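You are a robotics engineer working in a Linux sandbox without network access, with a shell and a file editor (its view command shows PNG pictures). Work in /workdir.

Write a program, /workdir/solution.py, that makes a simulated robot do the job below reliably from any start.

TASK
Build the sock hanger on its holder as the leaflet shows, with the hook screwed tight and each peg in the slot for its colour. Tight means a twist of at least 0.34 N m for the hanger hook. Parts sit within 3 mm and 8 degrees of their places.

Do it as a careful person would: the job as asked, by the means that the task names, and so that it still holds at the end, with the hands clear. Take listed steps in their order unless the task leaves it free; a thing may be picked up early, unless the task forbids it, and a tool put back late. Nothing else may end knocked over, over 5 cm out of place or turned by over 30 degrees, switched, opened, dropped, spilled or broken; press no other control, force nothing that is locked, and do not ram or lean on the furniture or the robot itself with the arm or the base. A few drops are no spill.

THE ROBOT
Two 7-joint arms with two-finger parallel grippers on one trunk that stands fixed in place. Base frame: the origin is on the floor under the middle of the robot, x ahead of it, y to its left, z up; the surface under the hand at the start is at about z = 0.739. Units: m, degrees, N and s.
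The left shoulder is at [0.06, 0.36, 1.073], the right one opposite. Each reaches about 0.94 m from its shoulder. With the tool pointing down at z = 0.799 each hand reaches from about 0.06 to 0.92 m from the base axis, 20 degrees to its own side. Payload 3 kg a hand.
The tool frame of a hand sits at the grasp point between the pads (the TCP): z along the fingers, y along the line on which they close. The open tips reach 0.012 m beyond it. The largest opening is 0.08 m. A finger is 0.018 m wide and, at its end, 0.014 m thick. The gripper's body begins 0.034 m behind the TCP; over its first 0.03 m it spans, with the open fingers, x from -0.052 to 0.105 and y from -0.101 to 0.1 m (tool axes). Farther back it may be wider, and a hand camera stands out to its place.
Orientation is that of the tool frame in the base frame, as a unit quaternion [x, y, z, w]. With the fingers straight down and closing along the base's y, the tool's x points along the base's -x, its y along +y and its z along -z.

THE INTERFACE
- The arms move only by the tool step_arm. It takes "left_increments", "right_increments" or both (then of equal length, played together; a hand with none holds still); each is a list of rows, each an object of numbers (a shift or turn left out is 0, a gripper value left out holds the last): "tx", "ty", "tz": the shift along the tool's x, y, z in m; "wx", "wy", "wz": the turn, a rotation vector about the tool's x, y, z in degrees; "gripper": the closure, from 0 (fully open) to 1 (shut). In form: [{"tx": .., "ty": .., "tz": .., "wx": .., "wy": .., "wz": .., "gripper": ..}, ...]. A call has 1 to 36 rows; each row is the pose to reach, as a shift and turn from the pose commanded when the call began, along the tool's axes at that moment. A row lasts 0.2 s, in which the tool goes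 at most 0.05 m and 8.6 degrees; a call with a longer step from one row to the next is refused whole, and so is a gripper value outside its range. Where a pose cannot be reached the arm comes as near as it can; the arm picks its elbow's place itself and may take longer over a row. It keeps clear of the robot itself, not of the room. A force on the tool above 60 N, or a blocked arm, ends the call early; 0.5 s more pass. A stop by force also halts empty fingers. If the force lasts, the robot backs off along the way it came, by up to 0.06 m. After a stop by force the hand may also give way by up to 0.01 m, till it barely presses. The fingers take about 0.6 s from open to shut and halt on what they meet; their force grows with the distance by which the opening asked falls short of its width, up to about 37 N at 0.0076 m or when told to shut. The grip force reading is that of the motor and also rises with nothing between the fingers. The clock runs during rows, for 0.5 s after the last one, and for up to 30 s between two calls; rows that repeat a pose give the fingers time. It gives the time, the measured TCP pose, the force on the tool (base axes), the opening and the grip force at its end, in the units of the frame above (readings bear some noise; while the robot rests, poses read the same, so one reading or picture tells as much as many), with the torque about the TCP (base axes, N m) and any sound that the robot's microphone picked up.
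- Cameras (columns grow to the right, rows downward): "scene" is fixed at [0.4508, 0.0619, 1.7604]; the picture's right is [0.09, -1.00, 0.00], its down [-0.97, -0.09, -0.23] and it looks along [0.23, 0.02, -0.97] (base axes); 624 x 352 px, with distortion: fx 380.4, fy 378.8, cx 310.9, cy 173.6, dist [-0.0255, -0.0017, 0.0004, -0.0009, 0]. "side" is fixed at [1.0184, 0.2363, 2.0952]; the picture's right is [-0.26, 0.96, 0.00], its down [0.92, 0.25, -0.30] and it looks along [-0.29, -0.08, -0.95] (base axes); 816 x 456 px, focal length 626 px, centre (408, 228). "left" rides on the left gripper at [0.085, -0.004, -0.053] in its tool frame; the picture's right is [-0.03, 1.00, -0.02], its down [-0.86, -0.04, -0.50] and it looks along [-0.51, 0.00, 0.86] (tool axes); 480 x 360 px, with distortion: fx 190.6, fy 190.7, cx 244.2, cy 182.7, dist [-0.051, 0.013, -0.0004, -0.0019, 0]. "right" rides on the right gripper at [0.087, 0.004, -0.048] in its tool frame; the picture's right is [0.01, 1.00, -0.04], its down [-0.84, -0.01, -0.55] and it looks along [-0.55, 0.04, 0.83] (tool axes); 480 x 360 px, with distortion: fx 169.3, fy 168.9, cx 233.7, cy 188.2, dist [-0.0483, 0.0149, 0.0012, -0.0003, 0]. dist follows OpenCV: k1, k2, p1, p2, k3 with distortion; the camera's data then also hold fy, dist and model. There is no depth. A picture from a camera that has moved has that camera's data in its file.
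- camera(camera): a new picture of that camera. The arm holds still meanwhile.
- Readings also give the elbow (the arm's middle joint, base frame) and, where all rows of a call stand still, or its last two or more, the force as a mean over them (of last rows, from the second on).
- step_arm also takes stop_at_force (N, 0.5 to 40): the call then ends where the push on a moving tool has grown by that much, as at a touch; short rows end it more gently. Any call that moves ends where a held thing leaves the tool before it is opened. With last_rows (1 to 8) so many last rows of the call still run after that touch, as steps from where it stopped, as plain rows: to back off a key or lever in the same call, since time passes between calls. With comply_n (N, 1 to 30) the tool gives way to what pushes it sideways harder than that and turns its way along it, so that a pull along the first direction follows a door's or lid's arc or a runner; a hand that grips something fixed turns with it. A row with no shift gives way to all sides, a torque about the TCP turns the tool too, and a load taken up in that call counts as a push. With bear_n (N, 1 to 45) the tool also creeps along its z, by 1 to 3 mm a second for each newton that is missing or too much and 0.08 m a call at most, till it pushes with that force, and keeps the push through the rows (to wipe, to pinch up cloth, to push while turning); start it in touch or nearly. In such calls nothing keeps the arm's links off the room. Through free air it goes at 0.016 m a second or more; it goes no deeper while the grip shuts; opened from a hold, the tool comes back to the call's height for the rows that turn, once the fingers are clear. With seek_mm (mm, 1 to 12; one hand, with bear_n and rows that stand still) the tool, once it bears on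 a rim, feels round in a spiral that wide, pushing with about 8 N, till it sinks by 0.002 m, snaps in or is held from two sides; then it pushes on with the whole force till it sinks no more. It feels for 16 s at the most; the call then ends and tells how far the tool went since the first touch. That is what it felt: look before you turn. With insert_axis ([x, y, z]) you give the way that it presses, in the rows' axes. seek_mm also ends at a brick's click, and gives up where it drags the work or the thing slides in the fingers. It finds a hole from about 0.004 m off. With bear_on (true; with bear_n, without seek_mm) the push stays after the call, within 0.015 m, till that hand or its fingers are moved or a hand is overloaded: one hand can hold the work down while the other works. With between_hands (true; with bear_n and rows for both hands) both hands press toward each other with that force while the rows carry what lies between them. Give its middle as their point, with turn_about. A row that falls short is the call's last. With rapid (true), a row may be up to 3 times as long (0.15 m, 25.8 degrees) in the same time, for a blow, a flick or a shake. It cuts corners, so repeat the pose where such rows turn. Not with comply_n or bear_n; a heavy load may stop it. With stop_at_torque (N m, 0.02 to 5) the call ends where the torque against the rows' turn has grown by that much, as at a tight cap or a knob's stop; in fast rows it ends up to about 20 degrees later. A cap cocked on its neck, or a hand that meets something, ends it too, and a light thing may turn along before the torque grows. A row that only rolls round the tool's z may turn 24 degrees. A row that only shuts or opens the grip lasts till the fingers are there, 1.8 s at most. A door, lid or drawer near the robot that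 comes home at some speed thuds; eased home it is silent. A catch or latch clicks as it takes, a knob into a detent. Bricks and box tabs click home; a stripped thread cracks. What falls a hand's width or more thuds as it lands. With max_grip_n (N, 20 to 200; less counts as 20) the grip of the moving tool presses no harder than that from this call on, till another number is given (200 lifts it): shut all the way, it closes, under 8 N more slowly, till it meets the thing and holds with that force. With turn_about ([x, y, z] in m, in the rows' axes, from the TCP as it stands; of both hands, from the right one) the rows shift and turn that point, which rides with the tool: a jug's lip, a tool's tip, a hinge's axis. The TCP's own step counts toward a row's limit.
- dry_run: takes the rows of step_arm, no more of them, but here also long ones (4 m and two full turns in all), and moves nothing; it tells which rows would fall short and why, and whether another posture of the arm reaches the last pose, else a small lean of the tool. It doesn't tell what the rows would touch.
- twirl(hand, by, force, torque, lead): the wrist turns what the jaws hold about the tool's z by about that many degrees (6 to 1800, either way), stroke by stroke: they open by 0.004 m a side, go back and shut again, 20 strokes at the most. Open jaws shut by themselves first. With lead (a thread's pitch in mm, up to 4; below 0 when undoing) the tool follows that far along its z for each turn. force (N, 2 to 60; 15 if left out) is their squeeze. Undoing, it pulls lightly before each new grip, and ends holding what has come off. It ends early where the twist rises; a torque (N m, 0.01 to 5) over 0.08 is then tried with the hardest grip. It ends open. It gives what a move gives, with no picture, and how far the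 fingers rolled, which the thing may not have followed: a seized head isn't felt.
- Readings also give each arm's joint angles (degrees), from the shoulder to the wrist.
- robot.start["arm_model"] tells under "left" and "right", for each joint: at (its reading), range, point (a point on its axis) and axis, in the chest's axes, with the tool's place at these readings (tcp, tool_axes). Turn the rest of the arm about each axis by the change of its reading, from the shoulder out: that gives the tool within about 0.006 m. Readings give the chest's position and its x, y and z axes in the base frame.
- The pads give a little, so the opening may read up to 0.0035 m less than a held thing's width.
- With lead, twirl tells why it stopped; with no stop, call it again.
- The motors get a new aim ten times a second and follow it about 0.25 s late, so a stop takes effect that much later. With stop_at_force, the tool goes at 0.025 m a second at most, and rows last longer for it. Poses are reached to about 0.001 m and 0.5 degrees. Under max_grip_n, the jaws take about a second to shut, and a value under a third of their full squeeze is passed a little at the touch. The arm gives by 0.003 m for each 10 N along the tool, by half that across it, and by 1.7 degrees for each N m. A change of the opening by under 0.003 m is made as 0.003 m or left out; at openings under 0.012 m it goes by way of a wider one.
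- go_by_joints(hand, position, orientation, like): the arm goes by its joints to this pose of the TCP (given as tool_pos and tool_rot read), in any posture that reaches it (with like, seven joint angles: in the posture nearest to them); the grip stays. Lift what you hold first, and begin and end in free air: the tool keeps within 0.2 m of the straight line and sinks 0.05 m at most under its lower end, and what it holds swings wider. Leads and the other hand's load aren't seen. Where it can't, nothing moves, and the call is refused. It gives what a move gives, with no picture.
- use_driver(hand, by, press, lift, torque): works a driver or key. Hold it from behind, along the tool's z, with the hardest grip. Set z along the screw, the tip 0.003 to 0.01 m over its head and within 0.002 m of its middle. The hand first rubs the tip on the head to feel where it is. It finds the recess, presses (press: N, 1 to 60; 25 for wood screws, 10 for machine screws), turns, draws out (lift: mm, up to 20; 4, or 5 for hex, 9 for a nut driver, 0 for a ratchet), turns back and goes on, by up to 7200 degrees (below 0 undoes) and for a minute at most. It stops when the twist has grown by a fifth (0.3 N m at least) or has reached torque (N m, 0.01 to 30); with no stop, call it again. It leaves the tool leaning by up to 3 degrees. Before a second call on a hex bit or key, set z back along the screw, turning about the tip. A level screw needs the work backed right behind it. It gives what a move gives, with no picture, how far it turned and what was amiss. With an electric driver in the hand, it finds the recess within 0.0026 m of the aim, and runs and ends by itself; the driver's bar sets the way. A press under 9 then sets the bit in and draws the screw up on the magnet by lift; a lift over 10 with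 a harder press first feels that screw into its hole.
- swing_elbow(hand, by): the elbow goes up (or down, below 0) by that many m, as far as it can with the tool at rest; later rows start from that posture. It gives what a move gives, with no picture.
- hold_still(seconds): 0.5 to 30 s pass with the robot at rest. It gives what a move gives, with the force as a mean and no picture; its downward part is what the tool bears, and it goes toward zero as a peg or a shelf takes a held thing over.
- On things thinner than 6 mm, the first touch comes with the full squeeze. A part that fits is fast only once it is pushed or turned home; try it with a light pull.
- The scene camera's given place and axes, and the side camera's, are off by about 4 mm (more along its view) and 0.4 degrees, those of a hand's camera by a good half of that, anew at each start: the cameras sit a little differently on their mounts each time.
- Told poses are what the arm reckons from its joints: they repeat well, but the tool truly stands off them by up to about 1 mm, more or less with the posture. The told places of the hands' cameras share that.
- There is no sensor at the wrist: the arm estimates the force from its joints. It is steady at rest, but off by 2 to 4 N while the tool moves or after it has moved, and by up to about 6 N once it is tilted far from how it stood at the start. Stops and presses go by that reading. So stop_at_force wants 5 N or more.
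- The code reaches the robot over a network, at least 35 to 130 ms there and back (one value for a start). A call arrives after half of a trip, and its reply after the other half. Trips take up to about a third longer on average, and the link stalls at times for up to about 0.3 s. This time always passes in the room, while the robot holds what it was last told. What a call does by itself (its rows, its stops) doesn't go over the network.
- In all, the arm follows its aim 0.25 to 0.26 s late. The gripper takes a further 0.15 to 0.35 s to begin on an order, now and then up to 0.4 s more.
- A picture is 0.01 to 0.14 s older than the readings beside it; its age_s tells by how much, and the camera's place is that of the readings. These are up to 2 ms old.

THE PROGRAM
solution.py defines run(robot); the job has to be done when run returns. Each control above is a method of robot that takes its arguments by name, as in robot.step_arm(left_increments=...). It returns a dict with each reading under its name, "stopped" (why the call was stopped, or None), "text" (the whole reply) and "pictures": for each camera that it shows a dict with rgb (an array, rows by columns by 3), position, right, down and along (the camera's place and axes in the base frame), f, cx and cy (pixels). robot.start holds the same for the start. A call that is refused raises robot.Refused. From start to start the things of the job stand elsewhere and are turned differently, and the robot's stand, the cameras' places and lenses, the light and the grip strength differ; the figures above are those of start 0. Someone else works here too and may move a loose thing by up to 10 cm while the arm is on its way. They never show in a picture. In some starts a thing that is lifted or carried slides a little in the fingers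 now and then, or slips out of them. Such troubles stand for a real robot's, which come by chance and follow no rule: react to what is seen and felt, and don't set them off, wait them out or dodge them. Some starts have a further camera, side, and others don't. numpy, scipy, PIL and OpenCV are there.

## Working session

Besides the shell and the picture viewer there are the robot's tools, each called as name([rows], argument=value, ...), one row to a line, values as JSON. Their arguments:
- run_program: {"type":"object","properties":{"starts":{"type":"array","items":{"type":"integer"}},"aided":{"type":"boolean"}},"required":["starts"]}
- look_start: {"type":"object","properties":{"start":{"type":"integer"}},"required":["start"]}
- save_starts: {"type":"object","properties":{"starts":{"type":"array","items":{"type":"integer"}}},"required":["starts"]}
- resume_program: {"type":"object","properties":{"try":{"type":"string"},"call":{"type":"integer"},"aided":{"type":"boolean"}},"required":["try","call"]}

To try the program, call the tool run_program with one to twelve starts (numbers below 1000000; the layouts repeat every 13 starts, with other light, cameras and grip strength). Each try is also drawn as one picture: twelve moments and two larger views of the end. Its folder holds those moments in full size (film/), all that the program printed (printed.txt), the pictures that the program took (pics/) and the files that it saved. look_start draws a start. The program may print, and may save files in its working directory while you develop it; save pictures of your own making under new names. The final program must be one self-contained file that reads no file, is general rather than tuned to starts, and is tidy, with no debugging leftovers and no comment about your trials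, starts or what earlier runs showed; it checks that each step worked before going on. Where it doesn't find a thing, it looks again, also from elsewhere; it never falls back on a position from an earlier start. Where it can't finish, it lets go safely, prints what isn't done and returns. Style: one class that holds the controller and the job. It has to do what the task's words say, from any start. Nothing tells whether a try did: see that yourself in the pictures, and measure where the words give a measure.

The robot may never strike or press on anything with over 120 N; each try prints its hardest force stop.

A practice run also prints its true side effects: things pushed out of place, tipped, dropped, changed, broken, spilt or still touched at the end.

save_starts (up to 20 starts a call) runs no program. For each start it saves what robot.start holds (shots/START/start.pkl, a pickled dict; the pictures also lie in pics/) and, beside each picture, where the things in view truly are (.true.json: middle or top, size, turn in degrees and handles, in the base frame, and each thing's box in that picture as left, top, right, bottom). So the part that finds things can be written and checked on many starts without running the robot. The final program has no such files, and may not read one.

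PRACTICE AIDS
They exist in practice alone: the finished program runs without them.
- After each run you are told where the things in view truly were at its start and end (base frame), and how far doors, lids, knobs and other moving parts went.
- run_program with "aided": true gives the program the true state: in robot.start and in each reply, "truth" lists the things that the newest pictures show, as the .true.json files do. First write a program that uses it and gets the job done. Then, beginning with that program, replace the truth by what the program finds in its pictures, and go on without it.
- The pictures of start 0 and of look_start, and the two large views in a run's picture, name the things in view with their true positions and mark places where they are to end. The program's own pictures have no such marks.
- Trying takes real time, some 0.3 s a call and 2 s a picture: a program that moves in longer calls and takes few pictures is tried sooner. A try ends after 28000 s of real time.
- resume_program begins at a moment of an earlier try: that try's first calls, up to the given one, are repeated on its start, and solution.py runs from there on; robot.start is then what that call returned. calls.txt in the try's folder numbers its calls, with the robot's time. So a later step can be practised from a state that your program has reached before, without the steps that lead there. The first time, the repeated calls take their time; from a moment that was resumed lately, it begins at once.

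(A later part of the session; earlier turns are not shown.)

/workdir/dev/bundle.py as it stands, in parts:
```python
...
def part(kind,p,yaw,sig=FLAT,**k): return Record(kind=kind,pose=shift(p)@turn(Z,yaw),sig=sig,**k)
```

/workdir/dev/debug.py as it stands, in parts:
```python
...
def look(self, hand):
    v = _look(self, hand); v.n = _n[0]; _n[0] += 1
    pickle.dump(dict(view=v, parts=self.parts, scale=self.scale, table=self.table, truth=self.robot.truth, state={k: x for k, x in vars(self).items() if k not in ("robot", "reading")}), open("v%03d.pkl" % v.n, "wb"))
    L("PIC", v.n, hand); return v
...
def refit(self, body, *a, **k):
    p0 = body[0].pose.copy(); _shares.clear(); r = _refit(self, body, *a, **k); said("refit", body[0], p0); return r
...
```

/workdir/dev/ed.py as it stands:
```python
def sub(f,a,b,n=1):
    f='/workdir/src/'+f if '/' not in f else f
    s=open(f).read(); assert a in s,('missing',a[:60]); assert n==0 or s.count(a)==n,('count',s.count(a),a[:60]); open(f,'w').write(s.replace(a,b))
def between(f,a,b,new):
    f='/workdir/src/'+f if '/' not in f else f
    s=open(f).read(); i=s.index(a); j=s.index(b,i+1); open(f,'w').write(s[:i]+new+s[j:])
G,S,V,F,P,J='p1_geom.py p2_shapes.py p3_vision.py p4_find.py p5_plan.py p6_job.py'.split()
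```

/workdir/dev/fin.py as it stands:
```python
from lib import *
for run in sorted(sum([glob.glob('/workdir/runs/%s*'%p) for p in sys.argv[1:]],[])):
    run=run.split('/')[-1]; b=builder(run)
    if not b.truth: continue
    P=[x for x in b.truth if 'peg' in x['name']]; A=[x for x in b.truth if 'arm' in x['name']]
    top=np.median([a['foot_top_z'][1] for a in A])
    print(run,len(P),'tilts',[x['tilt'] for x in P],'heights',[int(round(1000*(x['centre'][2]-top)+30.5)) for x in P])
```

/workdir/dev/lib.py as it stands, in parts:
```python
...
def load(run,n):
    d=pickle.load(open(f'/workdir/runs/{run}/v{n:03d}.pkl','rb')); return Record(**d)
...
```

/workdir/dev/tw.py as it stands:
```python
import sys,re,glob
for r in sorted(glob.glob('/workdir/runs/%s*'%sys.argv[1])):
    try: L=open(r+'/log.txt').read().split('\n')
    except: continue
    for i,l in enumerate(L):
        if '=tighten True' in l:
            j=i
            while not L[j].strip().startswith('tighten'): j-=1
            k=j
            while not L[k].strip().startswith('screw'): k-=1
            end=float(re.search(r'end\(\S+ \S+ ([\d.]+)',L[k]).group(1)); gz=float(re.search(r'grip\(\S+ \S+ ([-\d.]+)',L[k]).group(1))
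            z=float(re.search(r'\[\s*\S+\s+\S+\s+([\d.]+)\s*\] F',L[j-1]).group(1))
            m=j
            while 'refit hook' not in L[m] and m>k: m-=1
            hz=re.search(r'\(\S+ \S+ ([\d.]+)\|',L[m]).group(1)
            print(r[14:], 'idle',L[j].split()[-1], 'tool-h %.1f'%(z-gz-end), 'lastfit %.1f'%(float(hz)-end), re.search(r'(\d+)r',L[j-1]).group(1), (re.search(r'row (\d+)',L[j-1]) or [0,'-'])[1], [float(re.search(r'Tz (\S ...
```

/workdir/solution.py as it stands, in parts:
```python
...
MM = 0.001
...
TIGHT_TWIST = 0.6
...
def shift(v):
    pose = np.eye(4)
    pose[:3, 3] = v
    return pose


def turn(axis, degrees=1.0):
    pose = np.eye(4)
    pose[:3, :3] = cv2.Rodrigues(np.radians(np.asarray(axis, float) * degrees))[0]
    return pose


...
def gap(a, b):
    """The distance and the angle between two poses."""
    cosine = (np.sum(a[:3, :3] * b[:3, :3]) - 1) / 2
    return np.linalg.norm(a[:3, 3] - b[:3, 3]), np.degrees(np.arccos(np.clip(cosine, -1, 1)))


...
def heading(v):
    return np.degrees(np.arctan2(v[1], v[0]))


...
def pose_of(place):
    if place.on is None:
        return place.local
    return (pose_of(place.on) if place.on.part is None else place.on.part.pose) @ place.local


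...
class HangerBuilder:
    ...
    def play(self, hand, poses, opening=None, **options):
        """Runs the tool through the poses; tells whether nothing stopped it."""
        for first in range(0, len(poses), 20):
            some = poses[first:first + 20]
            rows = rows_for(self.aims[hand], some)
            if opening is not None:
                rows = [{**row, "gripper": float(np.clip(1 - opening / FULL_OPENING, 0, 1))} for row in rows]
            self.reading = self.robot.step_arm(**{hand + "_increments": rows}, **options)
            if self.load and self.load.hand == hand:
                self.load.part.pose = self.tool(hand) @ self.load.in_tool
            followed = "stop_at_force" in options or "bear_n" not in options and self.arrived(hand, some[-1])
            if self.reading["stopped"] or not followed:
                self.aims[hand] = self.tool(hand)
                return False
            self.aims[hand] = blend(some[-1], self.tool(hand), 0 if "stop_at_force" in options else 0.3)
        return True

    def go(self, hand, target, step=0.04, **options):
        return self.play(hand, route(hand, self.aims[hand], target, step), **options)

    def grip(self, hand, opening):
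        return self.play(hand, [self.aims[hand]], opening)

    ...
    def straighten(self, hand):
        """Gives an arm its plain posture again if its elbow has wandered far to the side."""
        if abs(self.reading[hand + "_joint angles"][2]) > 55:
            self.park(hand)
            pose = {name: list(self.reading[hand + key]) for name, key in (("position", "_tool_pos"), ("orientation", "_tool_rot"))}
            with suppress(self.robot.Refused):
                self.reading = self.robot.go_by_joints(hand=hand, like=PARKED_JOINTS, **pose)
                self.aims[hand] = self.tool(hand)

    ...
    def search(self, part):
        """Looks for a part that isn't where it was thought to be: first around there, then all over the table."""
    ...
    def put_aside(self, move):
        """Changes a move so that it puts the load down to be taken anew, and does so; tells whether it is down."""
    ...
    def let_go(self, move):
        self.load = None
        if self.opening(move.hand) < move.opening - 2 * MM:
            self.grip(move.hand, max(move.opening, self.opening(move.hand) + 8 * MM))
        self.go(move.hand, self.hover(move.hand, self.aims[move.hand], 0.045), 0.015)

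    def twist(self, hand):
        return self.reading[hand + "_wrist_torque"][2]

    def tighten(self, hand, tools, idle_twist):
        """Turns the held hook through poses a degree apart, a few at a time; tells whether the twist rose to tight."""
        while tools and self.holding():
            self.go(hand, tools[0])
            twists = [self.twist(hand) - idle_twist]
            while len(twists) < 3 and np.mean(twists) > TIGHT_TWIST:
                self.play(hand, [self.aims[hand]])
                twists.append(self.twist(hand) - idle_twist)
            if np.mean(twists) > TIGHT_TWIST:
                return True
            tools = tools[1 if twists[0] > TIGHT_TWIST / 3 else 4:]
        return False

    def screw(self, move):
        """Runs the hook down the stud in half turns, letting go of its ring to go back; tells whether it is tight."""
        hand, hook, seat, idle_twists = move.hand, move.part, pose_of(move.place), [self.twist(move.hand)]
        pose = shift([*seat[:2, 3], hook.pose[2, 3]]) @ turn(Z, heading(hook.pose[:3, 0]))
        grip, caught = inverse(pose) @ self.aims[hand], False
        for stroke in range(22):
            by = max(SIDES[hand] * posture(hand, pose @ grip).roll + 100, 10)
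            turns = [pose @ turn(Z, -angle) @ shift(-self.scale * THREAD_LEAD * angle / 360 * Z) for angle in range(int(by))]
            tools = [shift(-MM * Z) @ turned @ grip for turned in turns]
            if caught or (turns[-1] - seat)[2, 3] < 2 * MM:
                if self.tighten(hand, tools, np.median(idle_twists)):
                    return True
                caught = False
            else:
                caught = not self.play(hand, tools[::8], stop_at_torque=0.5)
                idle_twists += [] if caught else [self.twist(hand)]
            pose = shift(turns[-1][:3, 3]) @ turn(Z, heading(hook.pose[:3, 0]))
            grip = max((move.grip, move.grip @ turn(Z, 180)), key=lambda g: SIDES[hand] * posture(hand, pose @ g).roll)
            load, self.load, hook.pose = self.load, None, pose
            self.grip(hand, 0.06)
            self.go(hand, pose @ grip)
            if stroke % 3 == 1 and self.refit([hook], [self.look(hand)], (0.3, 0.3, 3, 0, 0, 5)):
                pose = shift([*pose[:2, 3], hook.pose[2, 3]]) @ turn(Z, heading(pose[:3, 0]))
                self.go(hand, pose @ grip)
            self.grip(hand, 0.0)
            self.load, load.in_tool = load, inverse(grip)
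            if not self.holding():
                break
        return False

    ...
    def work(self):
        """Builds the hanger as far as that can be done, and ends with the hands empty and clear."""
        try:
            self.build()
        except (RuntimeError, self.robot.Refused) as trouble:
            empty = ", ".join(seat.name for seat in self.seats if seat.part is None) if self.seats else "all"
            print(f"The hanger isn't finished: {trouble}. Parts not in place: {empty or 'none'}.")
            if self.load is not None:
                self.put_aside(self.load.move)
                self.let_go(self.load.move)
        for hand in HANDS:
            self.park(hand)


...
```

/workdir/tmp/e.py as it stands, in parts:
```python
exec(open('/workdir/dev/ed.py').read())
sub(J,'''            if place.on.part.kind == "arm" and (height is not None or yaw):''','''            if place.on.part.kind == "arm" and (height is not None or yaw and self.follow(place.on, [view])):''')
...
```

```bash
cd /workdir && python - <<'EOF'
exec(open('/workdir/dev/ed.py').read())
sub(J,'''        """Runs the tool through the poses; tells whether nothing stopped it."""''','''        """Runs the tool through the poses; tells whether nothing stopped it.

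        The commanded pose is kept track of; only plain moves, which bear on nothing, correct it by the reading.
        """''')
sub(J,'0 if "stop_at_force" in options else 0.3)','0 if options else 0.3)')
sub(J,'''            self.go(hand, tools[0])
            twists = [self.twist(hand) - idle_twist]
            while len(twists) < 3 and np.mean(twists) > TIGHT_TWIST:
                self.play(hand, [self.aims[hand]])
                twists.append(self.twist(hand) - idle_twist)
''','''            twists = []
            while not twists or len(twists) < 3 and np.mean(twists) > TIGHT_TWIST:
                self.go(hand, tools[0], stop_at_torque=2 * TIGHT_TWIST)
                twists.append(self.twist(hand) - idle_twist)
''')
sub(J,'''            self.go(hand, pose @ grip)
            if stroke % 3 == 1 and self.refit([hook], [self.look(hand)], (0.3, 0.3, 3, 0, 0, 5)):
                pose = shift([*pose[:2, 3], hook.pose[2, 3]]) @ turn(Z, heading(pose[:3, 0]))
                self.go(hand, pose @ grip)
            self.grip(hand, 0.0)
''','''            self.go(hand, pose @ grip)
            if stroke % 3 == 1 and self.refit([hook], [self.look(hand)], (0.3, 0.3, 3, 0, 0, 5)):
                pose = shift([*pose[:2, 3], hook.pose[2, 3]]) @ turn(Z, heading(pose[:3, 0]))
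            if not self.go(hand, pose @ grip):
                break
            self.grip(hand, 0.0)
''')
sub(J,'''            if self.load is not None:
                self.put_aside(self.load.move)
                self.let_go(self.load.move)
''','''            if self.load is not None:
                move = self.load.move
                if gap(move.part.pose, pose_of(move.place))[0] > move.place.depth + 3 * MM:
                    self.put_aside(move)
                self.let_go(move)
''')
EOF
dev/ln 029_start2 775 1000 170 | grep -v "^ *#\|travel\|look_at\|PIC" | head -12;  cat src/p*.py dev/debug.py > solution.py; python -c "import solution"
```

```text
 search hook/teal(724.4 164.5 829.2|y23.0 t0.0)
 overview 0
 =overview [view58,view59,view60,view61,view62] 
 overview 1
 =overview [view66,view67,view68,view69,view70] 
 =search False cpu23.0
 inspect
 refit holder 0.90 n154 /3 d [0.6 0. 0. ] [-0. -0. -0.] (724.4 164.1 738.6|y50.0 t0.0) 
 refit hub 0.47 n36 /3 d [0. 0. 0.] [-0. 0. 0.] (724.4 164.5 789.0|y50.4 t0.0) TRUE d[ 40.6 -24.5 -5.3] y40.0 t9
 refit arm 0.48 n87 /8 d [0. 0. 0.] [-0. -0. 0.] (775.9 225.0 806.0|y50.5 t0.0) TRUE d[ 51.1 -33. -14.2] y40.0 t11
 refit arm 0.42 n72 /8 d [0. 0. 0.] [ 0. 0. -0.] (662.3 215.9 806.0|y139.6 t0.0) TRUE d[ 51.7 -13.9 1.8] y129.0 t6
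 refit arm 0.44 n75 /8 d [0. 0. 0.] [0. 0. 0.] (672.2 101.3 806.0|y-130.2 t0.0) TRUE d[ 31.8 -15.3 -4.2] y-139.0 t8
```

run_program(starts=[37,34,1,2,5,10,12,6,7,4], aided=true)

```text
start 37: the program ran to its end; ended at 1516 s after 930 calls; force stops 0; side effects: none; picture: runs/030_start37/film.png
truly, at the start (base frame, m): hanger hub middle [0.889, 0.288, 0.766], turned 89.0 degrees; hanger arm middle [0.683, -0.069, 0.751], turned 44.0 degrees; hanger arm middle [0.688, 0.132, 0.751], turned -95.0 degrees; hanger arm middle [0.871, -0.064, 0.751], turned 18.0 degrees; hanger arm middle [0.588, 0.045, 0.751], turned -90.0 degrees; hanger peg middle [0.593, -0.258, 0.787], turned 74.0 degrees; hanger peg middle [0.625, -0.312, 0.787], turned 74.0 degrees; hanger peg middle [0.815, -0.384, 0.787], turned 59.0 degrees; hanger peg middle [0.637, -0.27, 0.787], turned 74.0 degrees; hanger peg middle [0.754, -0.398, 0.787], turned 59.0 degrees; hanger peg middle [0.581, -0.299, 0.787], turned 74.0 degrees; hanger peg middle [0.798, -0.323, 0.787], turned 59.0 degrees; hanger peg middle [0.776, -0.36, 0.787], turned 59.0 degrees; hanger peg middle [0.613, -0.354, 0.787], turned 74.0 degrees; hanger peg middle [0.793, -0.421, 0.787], turned 59.0 degrees; hanger peg middle [0.569, -0.341, 0.787], turned 74.0 degrees
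truly, at the end (base frame, m): hanger hub middle [0.73, -0.073, 0.817], turned 42.0 degrees; hanger arm middle [0.675, -0.013, 0.818], turned 133.0 degrees; hanger arm middle [0.67, -0.127, 0.818], turned -138.0 degrees; hanger arm middle [0.79, -0.018, 0.818], turned 42.0 degrees; hanger arm middle [0.785, -0.133, 0.818], turned -48.0 degrees; hanger peg middle [0.686, -0.112, 0.799], turned 43.0 degrees; hanger peg middle [0.774, -0.033, 0.799], turned 42.0 degrees; hanger peg middle [0.769, -0.116, 0.799], turned -48.0 degrees; hanger peg middle [0.69, -0.03, 0.799], turned 134.0 degrees; hanger peg middle [0.791, -0.14, 0.799], turned 132.0 degrees; hanger peg middle [0.668, -0.006, 0.799], turned -48.0 degrees; hanger peg middle [0.797, -0.012, 0.799], turned -139.0 degrees; hanger peg middle [0.663, -0.133, 0.799], turned 42.0 degrees; hanger peg middle [0.813, -0.164, 0.799], turned 132.0 degrees; hanger peg middle [0.646, 0.017, 0.799], turned -48.0 degrees; hanger peg middle [0.639, -0.155, 0.799], turned 42.0 degrees

start 34: the program ran to its end; ended at 1275 s after 806 calls; force stops 0; side effects: none; picture: runs/030_start34/film.png
truly, at the start (base frame, m): hanger hub middle [0.654, 0.255, 0.775], turned -6.0 degrees; hanger arm middle [0.545, 0.13, 0.76], turned 96.0 degrees; hanger arm middle [0.575, 0.397, 0.76], turned -35.0 degrees; hanger arm middle [0.844, 0.493, 0.76], turned -129.0 degrees; hanger arm middle [0.819, 0.221, 0.76], turned -140.0 degrees; hanger peg middle [0.651, -0.129, 0.796], turned 105.0 degrees; hanger peg middle [0.695, -0.118, 0.796], turned 105.0 degrees; hanger peg middle [0.789, -0.058, 0.796], turned 89.0 degrees; hanger peg middle [0.673, -0.034, 0.796], turned 105.0 degrees; hanger peg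 middle [0.788, -0.102, 0.796], turned 89.0 degrees; hanger peg middle [0.684, -0.076, 0.796], turned 105.0 degrees; hanger peg middle [0.834, -0.016, 0.796], turned 89.0 degrees; hanger peg middle [0.833, -0.102, 0.796], turned 89.0 degrees; hanger peg middle [0.64, -0.087, 0.796], turned -73.0 degrees; hanger peg middle [0.789, -0.015, 0.796], turned 89.0 degrees; hanger peg middle [0.629, -0.046, 0.796], turned 105.0 degrees
truly, at the end (base frame, m): hanger hub middle [0.702, 0.162, 0.826], turned -129.0 degrees; hanger arm middle [0.753, 0.225, 0.827], turned 51.0 degrees; hanger arm middle [0.652, 0.099, 0.827], turned -128.0 degrees; hanger arm middle [0.64, 0.213, 0.827], turned 141.0 degrees; hanger arm middle [0.765, 0.111, 0.827], turned -39.0 degrees; hanger peg middle [0.748, 0.126, 0.808], turned 141.0 degrees; hanger peg middle [0.739, 0.208, 0.808], turned 52.0 degrees; hanger peg middle [0.666, 0.117, 0.808], turned 52.0 degrees; hanger peg middle [0.657, 0.199, 0.808], turned -40.0 degrees; hanger peg middle [0.646, 0.091, 0.808], turned 52.0 degrees; hanger peg middle [0.772, 0.105, 0.808], turned -39.0 degrees; hanger peg middle [0.759, 0.233, 0.808], turned 50.0 degrees; hanger peg middle [0.632, 0.219, 0.808], turned 140.0 degrees; hanger peg middle [0.608, 0.24, 0.808], turned -38.0 degrees; hanger peg middle [0.797, 0.085, 0.808], turned 141.0 degrees; hanger peg middle [0.779, 0.257, 0.808], turned 51.0 degrees

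start 1: the program ran to its end; ended at 1304 s after 751 calls; force stops 0; side effects: none; picture: runs/030_start1/film.png
truly, at the start (base frame, m): hanger hub middle [0.57, 0.006, 0.759], turned -115.0 degrees; hanger arm middle [0.604, 0.226, 0.744], turned 10.0 degrees; hanger arm middle [0.73, 0.341, 0.744], turned -104.0 degrees; hanger arm middle [0.593, 0.365, 0.744], turned 54.0 degrees; hanger arm middle [0.758, 0.108, 0.744], turned -86.0 degrees; hanger peg middle [0.629, -0.137, 0.781], turned 108.0 degrees; hanger peg middle [0.702, -0.208, 0.781], turned 108.0 degrees; hanger peg middle [0.784, -0.134, 0.781], turned 104.0 degrees; hanger peg middle [0.657, -0.223, 0.781], turned 108.0 degrees; hanger peg middle [0.806, -0.221, 0.781], turned 104.0 degrees; hanger peg middle [0.643, -0.18, 0.781], turned 108.0 degrees; hanger peg middle [0.84, -0.166, 0.781], turned 104.0 degrees; hanger peg middle [0.795, -0.178, 0.781], turned 104.0 degrees; hanger peg middle [0.688, -0.165, 0.781], turned 108.0 degrees; hanger peg middle [0.83, -0.123, 0.781], turned 104.0 degrees; hanger peg middle [0.674, -0.123, 0.781], turned 108.0 degrees
truly, at the end (base frame, m): hanger hub middle [0.712, 0.038, 0.812], turned -41.0 degrees; hanger arm middle [0.768, 0.101, 0.814], turned 49.0 degrees; hanger arm middle [0.775, -0.018, 0.814], turned -42.0 degrees; hanger arm middle [0.649, 0.093, 0.814], turned 139.0 degrees; hanger arm middle [0.657, -0.026, 0.814], turned -130.0 degrees; hanger peg middle [0.752, 0.084, 0.794], turned -132.0 degrees; hanger peg middle [0.672, -0.008, 0.794], turned -130.0 degrees; hanger peg middle [0.667, 0.078, 0.794], turned -41.0 degrees; hanger peg middle [0.757, -0.002, 0.794], turned 139.0 degrees; hanger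 peg middle [0.651, -0.034, 0.794], turned 49.0 degrees; hanger peg middle [0.774, 0.109, 0.794], turned 49.0 degrees; hanger peg middle [0.782, -0.024, 0.794], turned 139.0 degrees; hanger peg middle [0.642, 0.099, 0.794], turned -42.0 degrees; hanger peg middle [0.617, 0.121, 0.794], turned 138.0 degrees; hanger peg middle [0.629, -0.059, 0.794], turned -130.0 degrees; hanger peg middle [0.796, 0.134, 0.794], turned 49.0 degrees

start 2: the program ran to its end; ended at 1714 s after 1003 calls; force stops 0; side effects: none; picture: runs/030_start2/film.png
truly, at the start (base frame, m): hanger hub middle [0.923, 0.543, 0.763], turned 104.0 degrees; hanger arm middle [0.65, 0.357, 0.748], turned 82.0 degrees; hanger arm middle [0.772, 0.506, 0.748], turned -87.0 degrees; hanger arm middle [0.576, 0.253, 0.748], turned -40.0 degrees; hanger arm middle [0.702, 0.337, 0.748], turned 81.0 degrees; hanger peg middle [0.588, -0.095, 0.784], turned 95.0 degrees; hanger peg middle [0.637, -0.135, 0.784], turned 95.0 degrees; hanger peg middle [0.751, -0.102, 0.784], turned 57.0 degrees; hanger peg middle [0.634, -0.091, 0.784], turned 95.0 degrees; hanger peg middle [0.813, -0.09, 0.784], turned 57.0 degrees; hanger peg middle [0.592, -0.138, 0.784], turned 93.0 degrees; hanger peg middle [0.789, -0.126, 0.784], turned -123.0 degrees; hanger peg middle [0.765, -0.163, 0.784], turned 57.0 degrees; hanger peg middle [0.641, -0.178, 0.784], turned 95.0 degrees; hanger peg middle [0.727, -0.138, 0.784], turned 57.0 degrees; hanger peg middle [0.596, -0.182, 0.784], turned 95.0 degrees
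truly, at the end (base frame, m): hanger hub middle [0.724, 0.164, 0.814], turned 50.0 degrees; hanger arm middle [0.662, 0.216, 0.815], turned 140.0 degrees; hanger arm middle [0.785, 0.111, 0.815], turned -40.0 degrees; hanger arm middle [0.672, 0.102, 0.815], turned -130.0 degrees; hanger arm middle [0.776, 0.226, 0.815], turned 50.0 degrees; hanger peg middle [0.768, 0.126, 0.796], turned 141.0 degrees; hanger peg middle [0.762, 0.208, 0.796], turned -127.0 degrees; hanger peg middle [0.686, 0.12, 0.796], turned 50.0 degrees; hanger peg middle [0.679, 0.201, 0.796], turned -40.0 degrees; hanger peg middle [0.792, 0.105, 0.796], turned -40.0 degrees; hanger peg middle [0.654, 0.222, 0.796], turned 137.0 degrees; hanger peg middle [0.666, 0.095, 0.796], turned -129.0 degrees; hanger peg middle [0.782, 0.233, 0.796], turned 50.0 degrees; hanger peg middle [0.63, 0.243, 0.796], turned 139.0 degrees; hanger peg middle [0.817, 0.084, 0.796], turned 137.0 degrees; hanger peg middle [0.803, 0.258, 0.796], turned 50.0 degrees

start 5: the program ran to its end; ended at 1247 s after 805 calls; force stops 0; side effects: none; picture: runs/030_start5/film.png
truly, at the start (base frame, m): hanger hub middle [0.625, 0.166, 0.772], turned -43.0 degrees; hanger arm middle [0.65, 0.345, 0.758], turned 62.0 degrees; hanger arm middle [0.822, 0.326, 0.758], turned -178.0 degrees; hanger arm middle [0.742, 0.128, 0.758], turned -79.0 degrees; hanger arm middle [0.788, 0.279, 0.758], turned 0.0 degrees; hanger peg middle [0.656, -0.166, 0.793], turned -95.0 degrees; hanger peg middle [0.693, -0.255, 0.793], turned 85.0 degrees; hanger peg middle [0.824, -0.264, 0.793], turned 99.0 degrees; hanger peg middle [0.701, -0.17, 0.793], turned 87.0 degrees; hanger peg middle [0.787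, -0.313, 0.793], turned 99.0 degrees; hanger peg middle [0.652, -0.208, 0.793], turned 85.0 degrees; hanger peg middle [0.781, -0.271, 0.793], turned 99.0 degrees; hanger peg middle [0.831, -0.306, 0.793], turned -80.0 degrees; hanger peg middle [0.697, -0.213, 0.793], turned 85.0 degrees; hanger peg middle [0.774, -0.229, 0.793], turned 99.0 degrees; hanger peg middle [0.648, -0.251, 0.793], turned 85.0 degrees
truly, at the end (base frame, m): hanger hub middle [0.742, 0.002, 0.822], turned -46.0 degrees; hanger arm middle [0.799, 0.056, 0.824], turned 44.0 degrees; hanger arm middle [0.687, 0.059, 0.824], turned 133.0 degrees; hanger arm middle [0.796, -0.056, 0.824], turned -47.0 degrees; hanger arm middle [0.684, -0.053, 0.824], turned -136.0 degrees; hanger peg middle [0.783, 0.041, 0.805], turned 44.0 degrees; hanger peg middle [0.702, 0.043, 0.805], turned 134.0 degrees; hanger peg middle [0.78, -0.04, 0.805], turned -48.0 degrees; hanger peg middle [0.7, -0.038, 0.805], turned 43.0 degrees; hanger peg middle [0.678, -0.059, 0.805], turned 43.0 degrees; hanger peg middle [0.806, 0.063, 0.805], turned 44.0 degrees; hanger peg middle [0.681, 0.066, 0.805], turned -47.0 degrees; hanger peg middle [0.802, -0.063, 0.805], turned -50.0 degrees; hanger peg middle [0.659, 0.089, 0.805], turned -47.0 degrees; hanger peg middle [0.655, -0.081, 0.805], turned 45.0 degrees; hanger peg middle [0.829, 0.085, 0.805], turned 45.0 degrees

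start 10: the program ran to its end; ended at 1423 s after 859 calls; force stops 0; side effects: none; picture: runs/030_start10/film.png
truly, at the start (base frame, m): hanger hub middle [0.759, 0.237, 0.773], turned 10.0 degrees; hanger arm middle [0.634, 0.24, 0.758], turned 73.0 degrees; hanger arm middle [0.918, 0.14, 0.758], turned 96.0 degrees; hanger arm middle [0.622, 0.109, 0.758], turned 176.0 degrees; hanger arm middle [0.834, 0.042, 0.758], turned -32.0 degrees; hanger peg middle [0.624, -0.279, 0.794], turned -97.0 degrees; hanger peg middle [0.621, -0.323, 0.794], turned 86.0 degrees; hanger peg middle [0.766, -0.317, 0.794], turned 60.0 degrees; hanger peg middle [0.67, -0.282, 0.794], turned 86.0 degrees; hanger peg middle [0.788, -0.279, 0.794], turned 60.0 degrees; hanger peg middle [0.664, -0.37, 0.794], turned 86.0 degrees; hanger peg middle [0.81, -0.241, 0.794], turned 60.0 degrees; hanger peg middle [0.85, -0.264, 0.794], turned 60.0 degrees; hanger peg middle [0.667, -0.326, 0.794], turned 86.0 degrees; hanger peg middle [0.806, -0.34, 0.794], turned 60.0 degrees; hanger peg middle [0.618, -0.367, 0.794], turned 89.0 degrees
truly, at the end (base frame, m): hanger hub middle [0.733, -0.034, 0.825], turned -49.0 degrees; hanger arm middle [0.795, 0.021, 0.826], turned 41.0 degrees; hanger arm middle [0.679, 0.029, 0.826], turned 131.0 degrees; hanger arm middle [0.788, -0.095, 0.826], turned -48.0 degrees; hanger arm middle [0.671, -0.087, 0.826], turned -139.0 degrees; hanger peg middle [0.772, -0.078, 0.807], turned 129.0 degrees; hanger peg middle [0.694, 0.011, 0.807], turned 131.0 degrees; hanger peg middle [0.688, -0.072, 0.807], turned -139.0 degrees; hanger peg middle [0.778, 0.006, 0.807], turned 41.0 degrees; hanger peg middle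 [0.673, 0.036, 0.807], turned -50.0 degrees; hanger peg middle [0.802, 0.027, 0.807], turned -138.0 degrees; hanger peg middle [0.794, -0.102, 0.807], turned 132.0 degrees; hanger peg middle [0.664, -0.094, 0.807], turned 41.0 degrees; hanger peg middle [0.651, 0.061, 0.807], turned -49.0 degrees; hanger peg middle [0.816, -0.127, 0.807], turned 132.0 degrees; hanger peg middle [0.827, 0.049, 0.807], turned -136.0 degrees

start 12: the program ran to its end; ended at 1638 s after 940 calls; force stops 0; side effects: none; picture: runs/030_start12/film.png
truly, at the start (base frame, m): hanger hub middle [0.783, -0.118, 0.763], turned 97.0 degrees; hanger arm middle [0.596, 0.189, 0.747], turned -89.0 degrees; hanger arm middle [0.901, 0.244, 0.747], turned 146.0 degrees; hanger arm middle [0.883, 0.369, 0.747], turned -156.0 degrees; hanger arm middle [0.672, -0.065, 0.747], turned 121.0 degrees; hanger peg middle [0.813, -0.317, 0.785], turned 96.0 degrees; hanger peg middle [0.679, -0.314, 0.785], turned 93.0 degrees; hanger peg middle [0.854, -0.223, 0.785], turned 98.0 degrees; hanger peg middle [0.806, -0.226, 0.785], turned 96.0 degrees; hanger peg middle [0.676, -0.268, 0.785], turned 92.0 degrees; hanger peg middle [0.681, -0.359, 0.785], turned 93.0 degrees; hanger peg middle [0.86, -0.313, 0.785], turned 94.0 degrees; hanger peg middle [0.726, -0.311, 0.785], turned -83.0 degrees; hanger peg middle [0.729, -0.356, 0.785], turned 93.0 degrees; hanger peg middle [0.857, -0.268, 0.785], turned 94.0 degrees; hanger peg middle [0.81, -0.272, 0.785], turned -86.0 degrees
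truly, at the end (base frame, m): hanger hub middle [0.762, -0.009, 0.816], turned 49.0 degrees; hanger arm middle [0.819, 0.054, 0.817], turned 49.0 degrees; hanger arm middle [0.826, -0.066, 0.817], turned -42.0 degrees; hanger arm middle [0.705, -0.073, 0.817], turned -132.0 degrees; hanger arm middle [0.699, 0.047, 0.817], turned 138.0 degrees; hanger peg middle [0.721, -0.055, 0.798], turned -131.0 degrees; hanger peg middle [0.803, 0.037, 0.798], turned 50.0 degrees; hanger peg middle [0.808, -0.05, 0.798], turned 142.0 degrees; hanger peg middle [0.717, 0.031, 0.798], turned 139.0 degrees; hanger peg middle [0.825, 0.062, 0.798], turned 47.0 degrees; hanger peg middle [0.699, -0.08, 0.798], turned 48.0 degrees; hanger peg middle [0.833, -0.073, 0.798], turned 140.0 degrees; hanger peg middle [0.692, 0.054, 0.798], turned 141.0 degrees; hanger peg middle [0.847, 0.087, 0.798], turned -129.0 degrees; hanger peg middle [0.858, -0.095, 0.798], turned 139.0 degrees; hanger peg middle [0.677, -0.105, 0.798], turned -133.0 degrees

start 6: the program ran to its end; ended at 1296 s after 823 calls; force stops 0; side effects: none; picture: runs/030_start6/film.png
truly, at the start (base frame, m): hanger hub middle [0.789, 0.07, 0.761], turned -96.0 degrees; hanger arm middle [0.563, 0.302, 0.746], turned 97.0 degrees; hanger arm middle [0.849, 0.296, 0.746], turned 70.0 degrees; hanger arm middle [0.678, 0.07, 0.746], turned -134.0 degrees; hanger arm middle [0.726, 0.225, 0.746], turned -76.0 degrees; hanger peg middle [0.587, -0.16, 0.783], turned 91.0 degrees; hanger peg middle [0.635, -0.204, 0.783], turned 91.0 degrees; hanger peg middle [0.811, -0.263, 0.783], turned 131.0 degrees; hanger peg middle [0.588, -0.205, 0.783], turned 91.0 degrees; hanger peg middle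 [0.782, -0.229, 0.783], turned 131.0 degrees; hanger peg middle [0.587, -0.115, 0.783], turned 91.0 degrees; hanger peg middle [0.752, -0.195, 0.783], turned 131.0 degrees; hanger peg middle [0.847, -0.233, 0.783], turned 131.0 degrees; hanger peg middle [0.634, -0.159, 0.783], turned 91.0 degrees; hanger peg middle [0.788, -0.165, 0.783], turned 131.0 degrees; hanger peg middle [0.634, -0.114, 0.783], turned 91.0 degrees
truly, at the end (base frame, m): hanger hub middle [0.719, 0.065, 0.814], turned -43.0 degrees; hanger arm middle [0.658, 0.123, 0.815], turned 136.0 degrees; hanger arm middle [0.777, 0.125, 0.815], turned 46.0 degrees; hanger arm middle [0.779, 0.006, 0.815], turned -44.0 degrees; hanger arm middle [0.661, 0.003, 0.815], turned -133.0 degrees; hanger peg middle [0.761, 0.108, 0.796], turned -133.0 degrees; hanger peg middle [0.677, 0.02, 0.796], turned -133.0 degrees; hanger peg middle [0.762, 0.023, 0.796], turned 133.0 degrees; hanger peg middle [0.675, 0.107, 0.796], turned 136.0 degrees; hanger peg middle [0.654, -0.004, 0.796], turned 47.0 degrees; hanger peg middle [0.784, 0.132, 0.795], turned 49.0 degrees; hanger peg middle [0.651, 0.13, 0.796], turned -44.0 degrees; hanger peg middle [0.787, -0.001, 0.796], turned 139.0 degrees; hanger peg middle [0.631, -0.028, 0.796], turned 47.0 degrees; hanger peg middle [0.628, 0.153, 0.796], turned 137.0 degrees; hanger peg middle [0.807, 0.156, 0.796], turned 46.0 degrees

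start 7: the program ran to its end; ended at 1322 s after 802 calls; force stops 0; side effects: none; picture: runs/030_start7/film.png
truly, at the start (base frame, m): hanger hub middle [0.537, 0.441, 0.758], turned -81.0 degrees; hanger arm middle [0.792, 0.353, 0.744], turned -4.0 degrees; hanger arm middle [0.716, 0.425, 0.744], turned 21.0 degrees; hanger arm middle [0.641, 0.146, 0.744], turned 40.0 degrees; hanger arm middle [0.871, 0.477, 0.744], turned -28.0 degrees; hanger peg middle [0.616, -0.078, 0.779], turned 108.0 degrees; hanger peg middle [0.643, -0.16, 0.779], turned 108.0 degrees; hanger peg middle [0.773, -0.113, 0.779], turned 92.0 degrees; hanger peg middle [0.672, -0.105, 0.779], turned 108.0 degrees; hanger peg middle [0.776, -0.156, 0.779], turned 94.0 degrees; hanger peg middle [0.629, -0.119, 0.779], turned 108.0 degrees; hanger peg middle [0.818, -0.11, 0.779], turned -87.0 degrees; hanger peg middle [0.77, -0.07, 0.779], turned 95.0 degrees; hanger peg middle [0.686, -0.146, 0.779], turned 108.0 degrees; hanger peg middle [0.815, -0.067, 0.779], turned -88.0 degrees; hanger peg middle [0.659, -0.064, 0.779], turned 108.0 degrees
truly, at the end (base frame, m): hanger hub middle [0.741, 0.116, 0.809], turned -129.0 degrees; hanger arm middle [0.791, 0.179, 0.81], turned 52.0 degrees; hanger arm middle [0.691, 0.053, 0.81], turned -128.0 degrees; hanger arm middle [0.678, 0.167, 0.81], turned 141.0 degrees; hanger arm middle [0.804, 0.066, 0.81], turned -38.0 degrees; hanger peg middle [0.777, 0.161, 0.792], turned -129.0 degrees; hanger peg middle [0.696, 0.153, 0.792], turned 141.0 degrees; hanger peg middle [0.705, 0.071, 0.792], turned 51.0 degrees; hanger peg middle [0.786, 0.08, 0.792], turned 143.0 degrees; hanger peg middle [0.685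, 0.046, 0.792], turned 51.0 degrees; hanger peg middle [0.797, 0.186, 0.792], turned 52.0 degrees; hanger peg middle [0.671, 0.173, 0.792], turned -41.0 degrees; hanger peg middle [0.811, 0.06, 0.792], turned 142.0 degrees; hanger peg middle [0.836, 0.041, 0.792], turned 141.0 degrees; hanger peg middle [0.646, 0.193, 0.792], turned -38.0 degrees; hanger peg middle [0.817, 0.211, 0.792], turned 52.0 degrees

start 4: the program ran to its end; ended at 1337 s after 847 calls; force stops 0; side effects: none; picture: runs/030_start4/film.png
truly, at the start (base frame, m): hanger hub middle [0.623, 0.379, 0.761], turned 153.0 degrees; hanger arm middle [0.55, 0.267, 0.746], turned 84.0 degrees; hanger arm middle [0.728, 0.228, 0.746], turned -125.0 degrees; hanger arm middle [0.766, 0.1, 0.746], turned -83.0 degrees; hanger arm middle [0.819, 0.314, 0.746], turned -85.0 degrees; hanger peg middle [0.662, -0.227, 0.782], turned 78.0 degrees; hanger peg middle [0.688, -0.323, 0.782], turned -105.0 degrees; hanger peg middle [0.811, -0.234, 0.782], turned 75.0 degrees; hanger peg middle [0.707, -0.237, 0.782], turned -99.0 degrees; hanger peg middle [0.822, -0.192, 0.782], turned 75.0 degrees; hanger peg middle [0.653, -0.27, 0.782], turned 78.0 degrees; hanger peg middle [0.834, -0.149, 0.782], turned 75.0 degrees; hanger peg middle [0.866, -0.204, 0.782], turned 75.0 degrees; hanger peg middle [0.697, -0.28, 0.782], turned 78.0 degrees; hanger peg middle [0.878, -0.161, 0.782], turned 75.0 degrees; hanger peg middle [0.643, -0.313, 0.782], turned 78.0 degrees
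truly, at the end (base frame, m): hanger hub middle [0.731, 0.031, 0.813], turned 140.0 degrees; hanger arm middle [0.668, 0.084, 0.814], turned 139.0 degrees; hanger arm middle [0.677, -0.032, 0.814], turned -130.0 degrees; hanger arm middle [0.793, -0.022, 0.814], turned -40.0 degrees; hanger arm middle [0.784, 0.093, 0.814], turned 49.0 degrees; hanger peg middle [0.769, 0.076, 0.795], turned 50.0 degrees; hanger peg middle [0.776, -0.008, 0.795], turned -42.0 degrees; hanger peg middle [0.692, -0.014, 0.795], turned -128.0 degrees; hanger peg middle [0.686, 0.069, 0.795], turned 143.0 degrees; hanger peg middle [0.801, -0.028, 0.795], turned -41.0 degrees; hanger peg middle [0.661, 0.091, 0.795], turned -40.0 degrees; hanger peg middle [0.671, -0.039, 0.795], turned 50.0 degrees; hanger peg middle [0.791, 0.1, 0.795], turned 49.0 degrees; hanger peg middle [0.636, 0.112, 0.795], turned -40.0 degrees; hanger peg middle [0.825, -0.05, 0.795], turned 138.0 degrees; hanger peg middle [0.65, -0.064, 0.795], turned 49.0 degrees
```

```bash
cd /workdir && dev/st runs/030_*; cd dev; python fin.py 030; python tw.py 030 | sed 's/\[.*\(\( [-0-9.]*,\)\{14\} [-0-9.]*\]\)/\1/'; grep -il "crack" ../runs/030_*/log.txt; grep -h "sound" ../runs/030_*/log.txt | grep -o "'sound[^}]*" | sort | uniq -c
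```

```text
0_start1 huR0 arL7 arL1 arL0 hoL51t94> hoL50t93> S@29 arL5 hoL16t108> hoL0 peR4 peR3 peR3 peL2 peR5 peL2 peR1 peR0 peR4 peR4 peL1 peR0 swin swin swin
_start10 arL34> S@14 arL46> !pic:192 arL46> !con:208 !pic:239 arL46> !con:255 !con:271 S@26 arL44> S@32 huL1 !con:407 !con:422 S@40 huL1 arR6 arR3 arL0 arL0 hoL14t95> hoR0 peR6 peR4 peR4 peR2 peR6 peR2 peR1 peR1 peR7 peR2 peR1 peR0 swin swin swin
_start12 huR12 arL18> arL5 arL7 SLIP !tra:279 !del:280 S@22 arL7 !con:347 !con:364 S@31 arL7 arL5 !pic:493 arL5 !con:520 !con:537 S@45 arL5 arL24t179> hoL48t94> S@56 arL10t90 hoL20t107> hoL20t108> hoL4 !con:927 !con:944 S@72 hoL4 peR14 push peR7 feel peR2 peR2 peL10 peR6 peR1 peR0 peR13 push peR6 peR0 peR0 swin swin swin swin swin
0_start2 huL44> S@14 huL0 arL3 SLIP !del:261 S@24 arL2 arL1 arL0 arL0 feel !sit:564 S@45 arL6 hoL17t94> hoL18t94> hoL0 !con:813 !con:830 S@67 hoL0 peR4 peL3 feel push peL3 peL2 peR9> peR7> peL2 peL1 feel push peR0 peL0 peL7 peL2 peR0 !con:2089 peL0 swin swin
_start34 huL3 arL3 arL3 arL0 arL2 hoL19t92> hoL0 peR3 peL3 peL3 peL2 peL9 push feel peR8 push peL2 peR0 peR5 peL5 peL0 peL0 swin swin
_start37 arL8> huL4 arR10 arR2 !con:267 !con:284 S@24 arR3 arL2 arL0 hoL14t94> hoR0 !con:569 !con:587 S@44 hoR0 peR4 peR3 push peR3 peR2 peR4 push peR1 peR0 peR0 peR5 peR1 peR1 push peR0 swin swin swin swin
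0_start4 arL12> huL0 arL2 arL1 arL0 arL0 hoL13t94> hoL0 peL7 peR6 peR4 feel push peR3 peR10 push peR5 peR3 peR1 peR14> peR8 push peL7 peR1 peR0 swin swin swin swin
0_start5 huL1 arL4 arL3 arL2 arL1 hoL23t93> hoL1 !con:441 !con:458 S@34 hoL1 peL6 peR5 peR3 peR2 peL7 peR4 peR1 peR0 peL8 push peR4 peR1 peR0 swin swin swin swin
0_start6 arL11> huL4 arL3 arL1 arL1 arL0 hoL14t94> hoL0 peR5 peL3 peL3 peR2 peR4 peR1 peR1 peL1 feel push peR4 peR0 peR0 peL0 swin swin swin
0_start7 hoL57t94> S@14 huL0 arL3 arL0 arL0 arL0 hoL17t108> hoL0 !con:527 !con:544 S@40 hoL0 peR4 peL3 peL3 peL3 peL7 peR6 peR1 peL0 peR5 peL5 peR2 peL0 swin swin swin swin
030_start1 11 tilts [0, 0, 0, 0, 0, 0, 0, 0, 0, 0, 0] heights [0, 0, 0, 0, 0, 0, 0, 0, 0, 0, 0]
030_start10 11 tilts [0, 0, 0, 0, 0, 0, 0, 0, 0, 0, 0] heights [1, 1, 1, 1, 1, 1, 1, 1, 1, 1, 1]
030_start12 11 tilts [0, 0, 0, 0, 0, 0, 1, 0, 1, 0, 1] heights [0, 0, 0, 0, 0, 0, 0, 0, 0, 0, 0]
030_start2 11 tilts [0, 0, 0, 0, 0, 0, 0, 0, 0, 0, 0] heights [1, 1, 1, 1, 1, 1, 1, 1, 1, 1, 1]
030_start34 11 tilts [0, 0, 0, 0, 0, 1, 0, 0, 0, 0, 0] heights [1, 1, 1, 1, 1, 1, 1, 1, 1, 1, 1]
030_start37 11 tilts [0, 0, 0, 0, 0, 0, 0, 0, 0, 0, 0] heights [1, 1, 1, 1, 1, 1, 1, 1, 1, 1, 1]
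030_start4 11 tilts [0, 0, 0, 0, 1, 0, 0, 0, 0, 0, 0] heights [1, 1, 1, 1, 1, 1, 1, 1, 1, 1, 1]
030_start5 11 tilts [0, 0, 0, 0, 0, 0, 0, 0, 0, 0, 0] heights [1, 1, 1, 1, 1, 1, 1, 1, 1, 1, 1]
030_start6 11 tilts [0, 0, 0, 0, 0, 0, 0, 1, 0, 0, 0] heights [0, 0, 0, 0, 0, -1, 0, 0, 0, 0, 0]
030_start7 11 tilts [0, 0, 0, 0, 0, 0, 0, 0, 0, 1, 0] heights [1, 1, 1, 1, 1, 1, 1, 1, 1, 1, 1]
030_start1 idle 0.125 tool-h 0.7 lastfit 0.7 1 -  0.11, 0.27, 0.29, 0.57, 0.55, 0.62, 0.66, 0.7, 0.78, 0.65, 0.73, 0.67, 0.8, 0.72, 0.67]
030_start10 idle -0.075 tool-h 1.0 lastfit 0.5 1 -  -0.08, -0.04, 0.09, 0.48, 0.38, 0.41, 0.29, 0.42, 0.42, 0.38, 0.49, 0.42, 0.58, 0.53, 0.49]
030_start12 idle -0.185 tool-h 0.6 lastfit 0.4 1 -  0.03, 0.11, 0.13, 0.2, 0.24, 0.29, 0.4, 0.42, 0.34, 0.48, 0.39, 0.33, 0.52, 0.44, 0.37]
030_start2 idle 0.06 tool-h 1.2 lastfit 2.1 1 -  0.53, 0.58, 0.59, 0.56, 0.65, 0.64, 0.59, 0.64, 0.66, 0.59, 0.68, 0.61, 0.72, 0.68, 0.63]
030_start34 idle -0.085 tool-h 0.7 lastfit 1.2 1 -  0.18, 0.12, 0.12, 0.25, 0.29, 0.34, 0.49, 0.5, 0.51, 0.44, 0.53, 0.46, 0.63, 0.52, 0.47]
030_start37 idle 0.07 tool-h 0.1 lastfit 0.6 1 -  0.64, 0.62, 0.5, 0.6, 0.66, 0.6, 0.7, 0.63, 0.64, 0.71, 0.66, 0.6, 0.74, 0.69, 0.64]
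030_start4 idle -0.03 tool-h 0.7 lastfit 1.3 1 -  0.25, 0.32, 0.39, 0.4, 0.38, 0.41, 0.47, 0.49, 0.52, 0.59, 0.59, 0.52, 0.63, 0.58, 0.52]
030_start5 idle 0.03 tool-h 1.2 lastfit 2.2 1 -  0.38, 0.29, 0.26, 0.29, 0.48, 0.42, 0.57, 0.46, 0.52, 0.57, 0.65, 0.56, 0.71, 0.64, 0.6]
030_start6 idle -0.105 tool-h 1.0 lastfit 0.4 1 -  0.08, 0.11, 0.14, 0.1, 0.23, 0.31, 0.36, 0.25, 0.26, 0.28, 0.5, 0.42, 0.66, 0.55, 0.5]
030_start7 idle 0.09 tool-h 0.1 lastfit -0.1 1 - [0.17, 0.19, 0.68, 0.72, 0.69, 0.62, 0.72, 0.67, 0.62, 0.74, 0.68, 0.64, 0.76, 0.71, 0.65]
```

```bash
cd /workdir && cat src/p*.py > solution.py && cp -r src src_v030 && python - <<'EOF'
import ast,re,collections
s=open('solution.py').read(); t=ast.parse(s)
names=collections.Counter(re.findall(r'[A-Za-z_]\w*',s))
for n in ast.walk(t):
    if isinstance(n,(ast.FunctionDef,ast.ClassDef)) and names[n.name]<2: print('unused def',n.name)
for n in t.body:
    if isinstance(n,ast.Assign):
        for x in ast.walk(n.targets[0]):
            if isinstance(x,ast.Name) and names[x.id]<2: print('unused const',x.id)
        if isinstance(n.value,ast.Call):
            for k in n.value.keywords:
                if not re.search(r'\.%s\b'%k.arg,s): print('unused size',k.arg)
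    if isinstance(n,(ast.Import,ast.ImportFrom)):
        for a in n.names:
            if names[a.asname or a.name]<2: print('unused import',a.name)
for f in ast.walk(t):
    if isinstance(f,ast.FunctionDef):
        st={x.id for x in ast.walk(f) if isinstance(x,ast.Name) and isinstance(x.ctx,ast.Store)}|{a.arg for a in f.args.args}
        ld={x.id for x in ast.walk(f) if isinstance(x,ast.Name) and isinstance(x.ctx,ast.Load)}
        u=st-ld-{'_','self'}
        if u: print('unused local',f.name,u)
print([i+1 for i,l in enumerate(s.split('\n')) if len(l)>130], len(s.split('\n')))
print(re.findall(r'.*(?:open\(|print\(|truth|pickle|\btrial\b|start \d).*',s))
EOF
grep -n "#" solution.py
```

```text
unused def __init__
[1503] 2160
['        for trial in (moved(pose @ shift(n * scale * MM * SIZE.rack_pitch * X)) for n in (-1, 0, 1)):', '            matches.append((fit(trial, chosen, scale, (5, 5, 0, 0, 0, 4), (6, 4, 3, 2, 2)).share, trial[0].pose))', '        trial = new_part(part.kind, view.tool @ shift(MM * (x * X + z * Z)) @ turn(Y, pitch) @ inverse(view.tool) @ part.pose)', '        result = fit([trial], [view], scale, (1.5, 0.5, 1.5, 0.05, 3, 0.1), (6, 4, 3, 2, 2), others, view.tool)', '            best = result.share, trial.pose', '        results = [fit(trial, views, self.scale, freedom, (6, 4, 3, 2, 2), self.others(*body),', '                       None if pivot is None else shift(apply(trial[0].pose, pivot))) for trial in trials]', '            print(f"The hanger isn\'t finished: {trouble}. Parts not in place: {empty or \'none\'}.")']
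33:# Boxes round the gripper's body, its camera and the wrist, in mm in the tool frame.
58:# Sizes of the kit in mm; one common scale factor is measured at every start.
84:# ---------------------------------------------------------------------------- geometry
149:# ------------------------------------------------------------------------- part models
150:# An edge sample is a row of: point, tangent, the normals of its two faces, the radius
151:# it is rounded with, and the widths of its two faces. Outlines of round bodies have no
152:# normals, and their radius is signed for the side.
393:# ---------------------------------------------------------------------------- pictures
583:# ---------------------------------------------------------------------- finding things
1045:# ----------------------------------------------------------------- reach and clearance
1187:# -------------------------------------------------------------------------------- grips
1358:# ------------------------------------------------------------------------------ the job
1374:    # Moving
1521:    # Looking
1708:    # Planning
1816:    # Handling parts
2115:    # The job
```

```bash
cd /workdir && python - <<'EOF'
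exec(open('/workdir/dev/ed.py').read())
sub(J,'''            pose = {name: list(self.reading[hand + key]) for name, key in (("position", "_tool_pos"), ("orientation", "_tool_rot"))}
''','''            pose = dict(position=list(self.reading[hand + "_tool_pos"]), orientation=list(self.reading[hand + "_tool_rot"]))
''')
EOF
cat src/p*.py > solution.py; python -c "import solution"; md5sum solution.py
```

```text
028206f8c156849c0804c4da3cd6f435  solution.py
```

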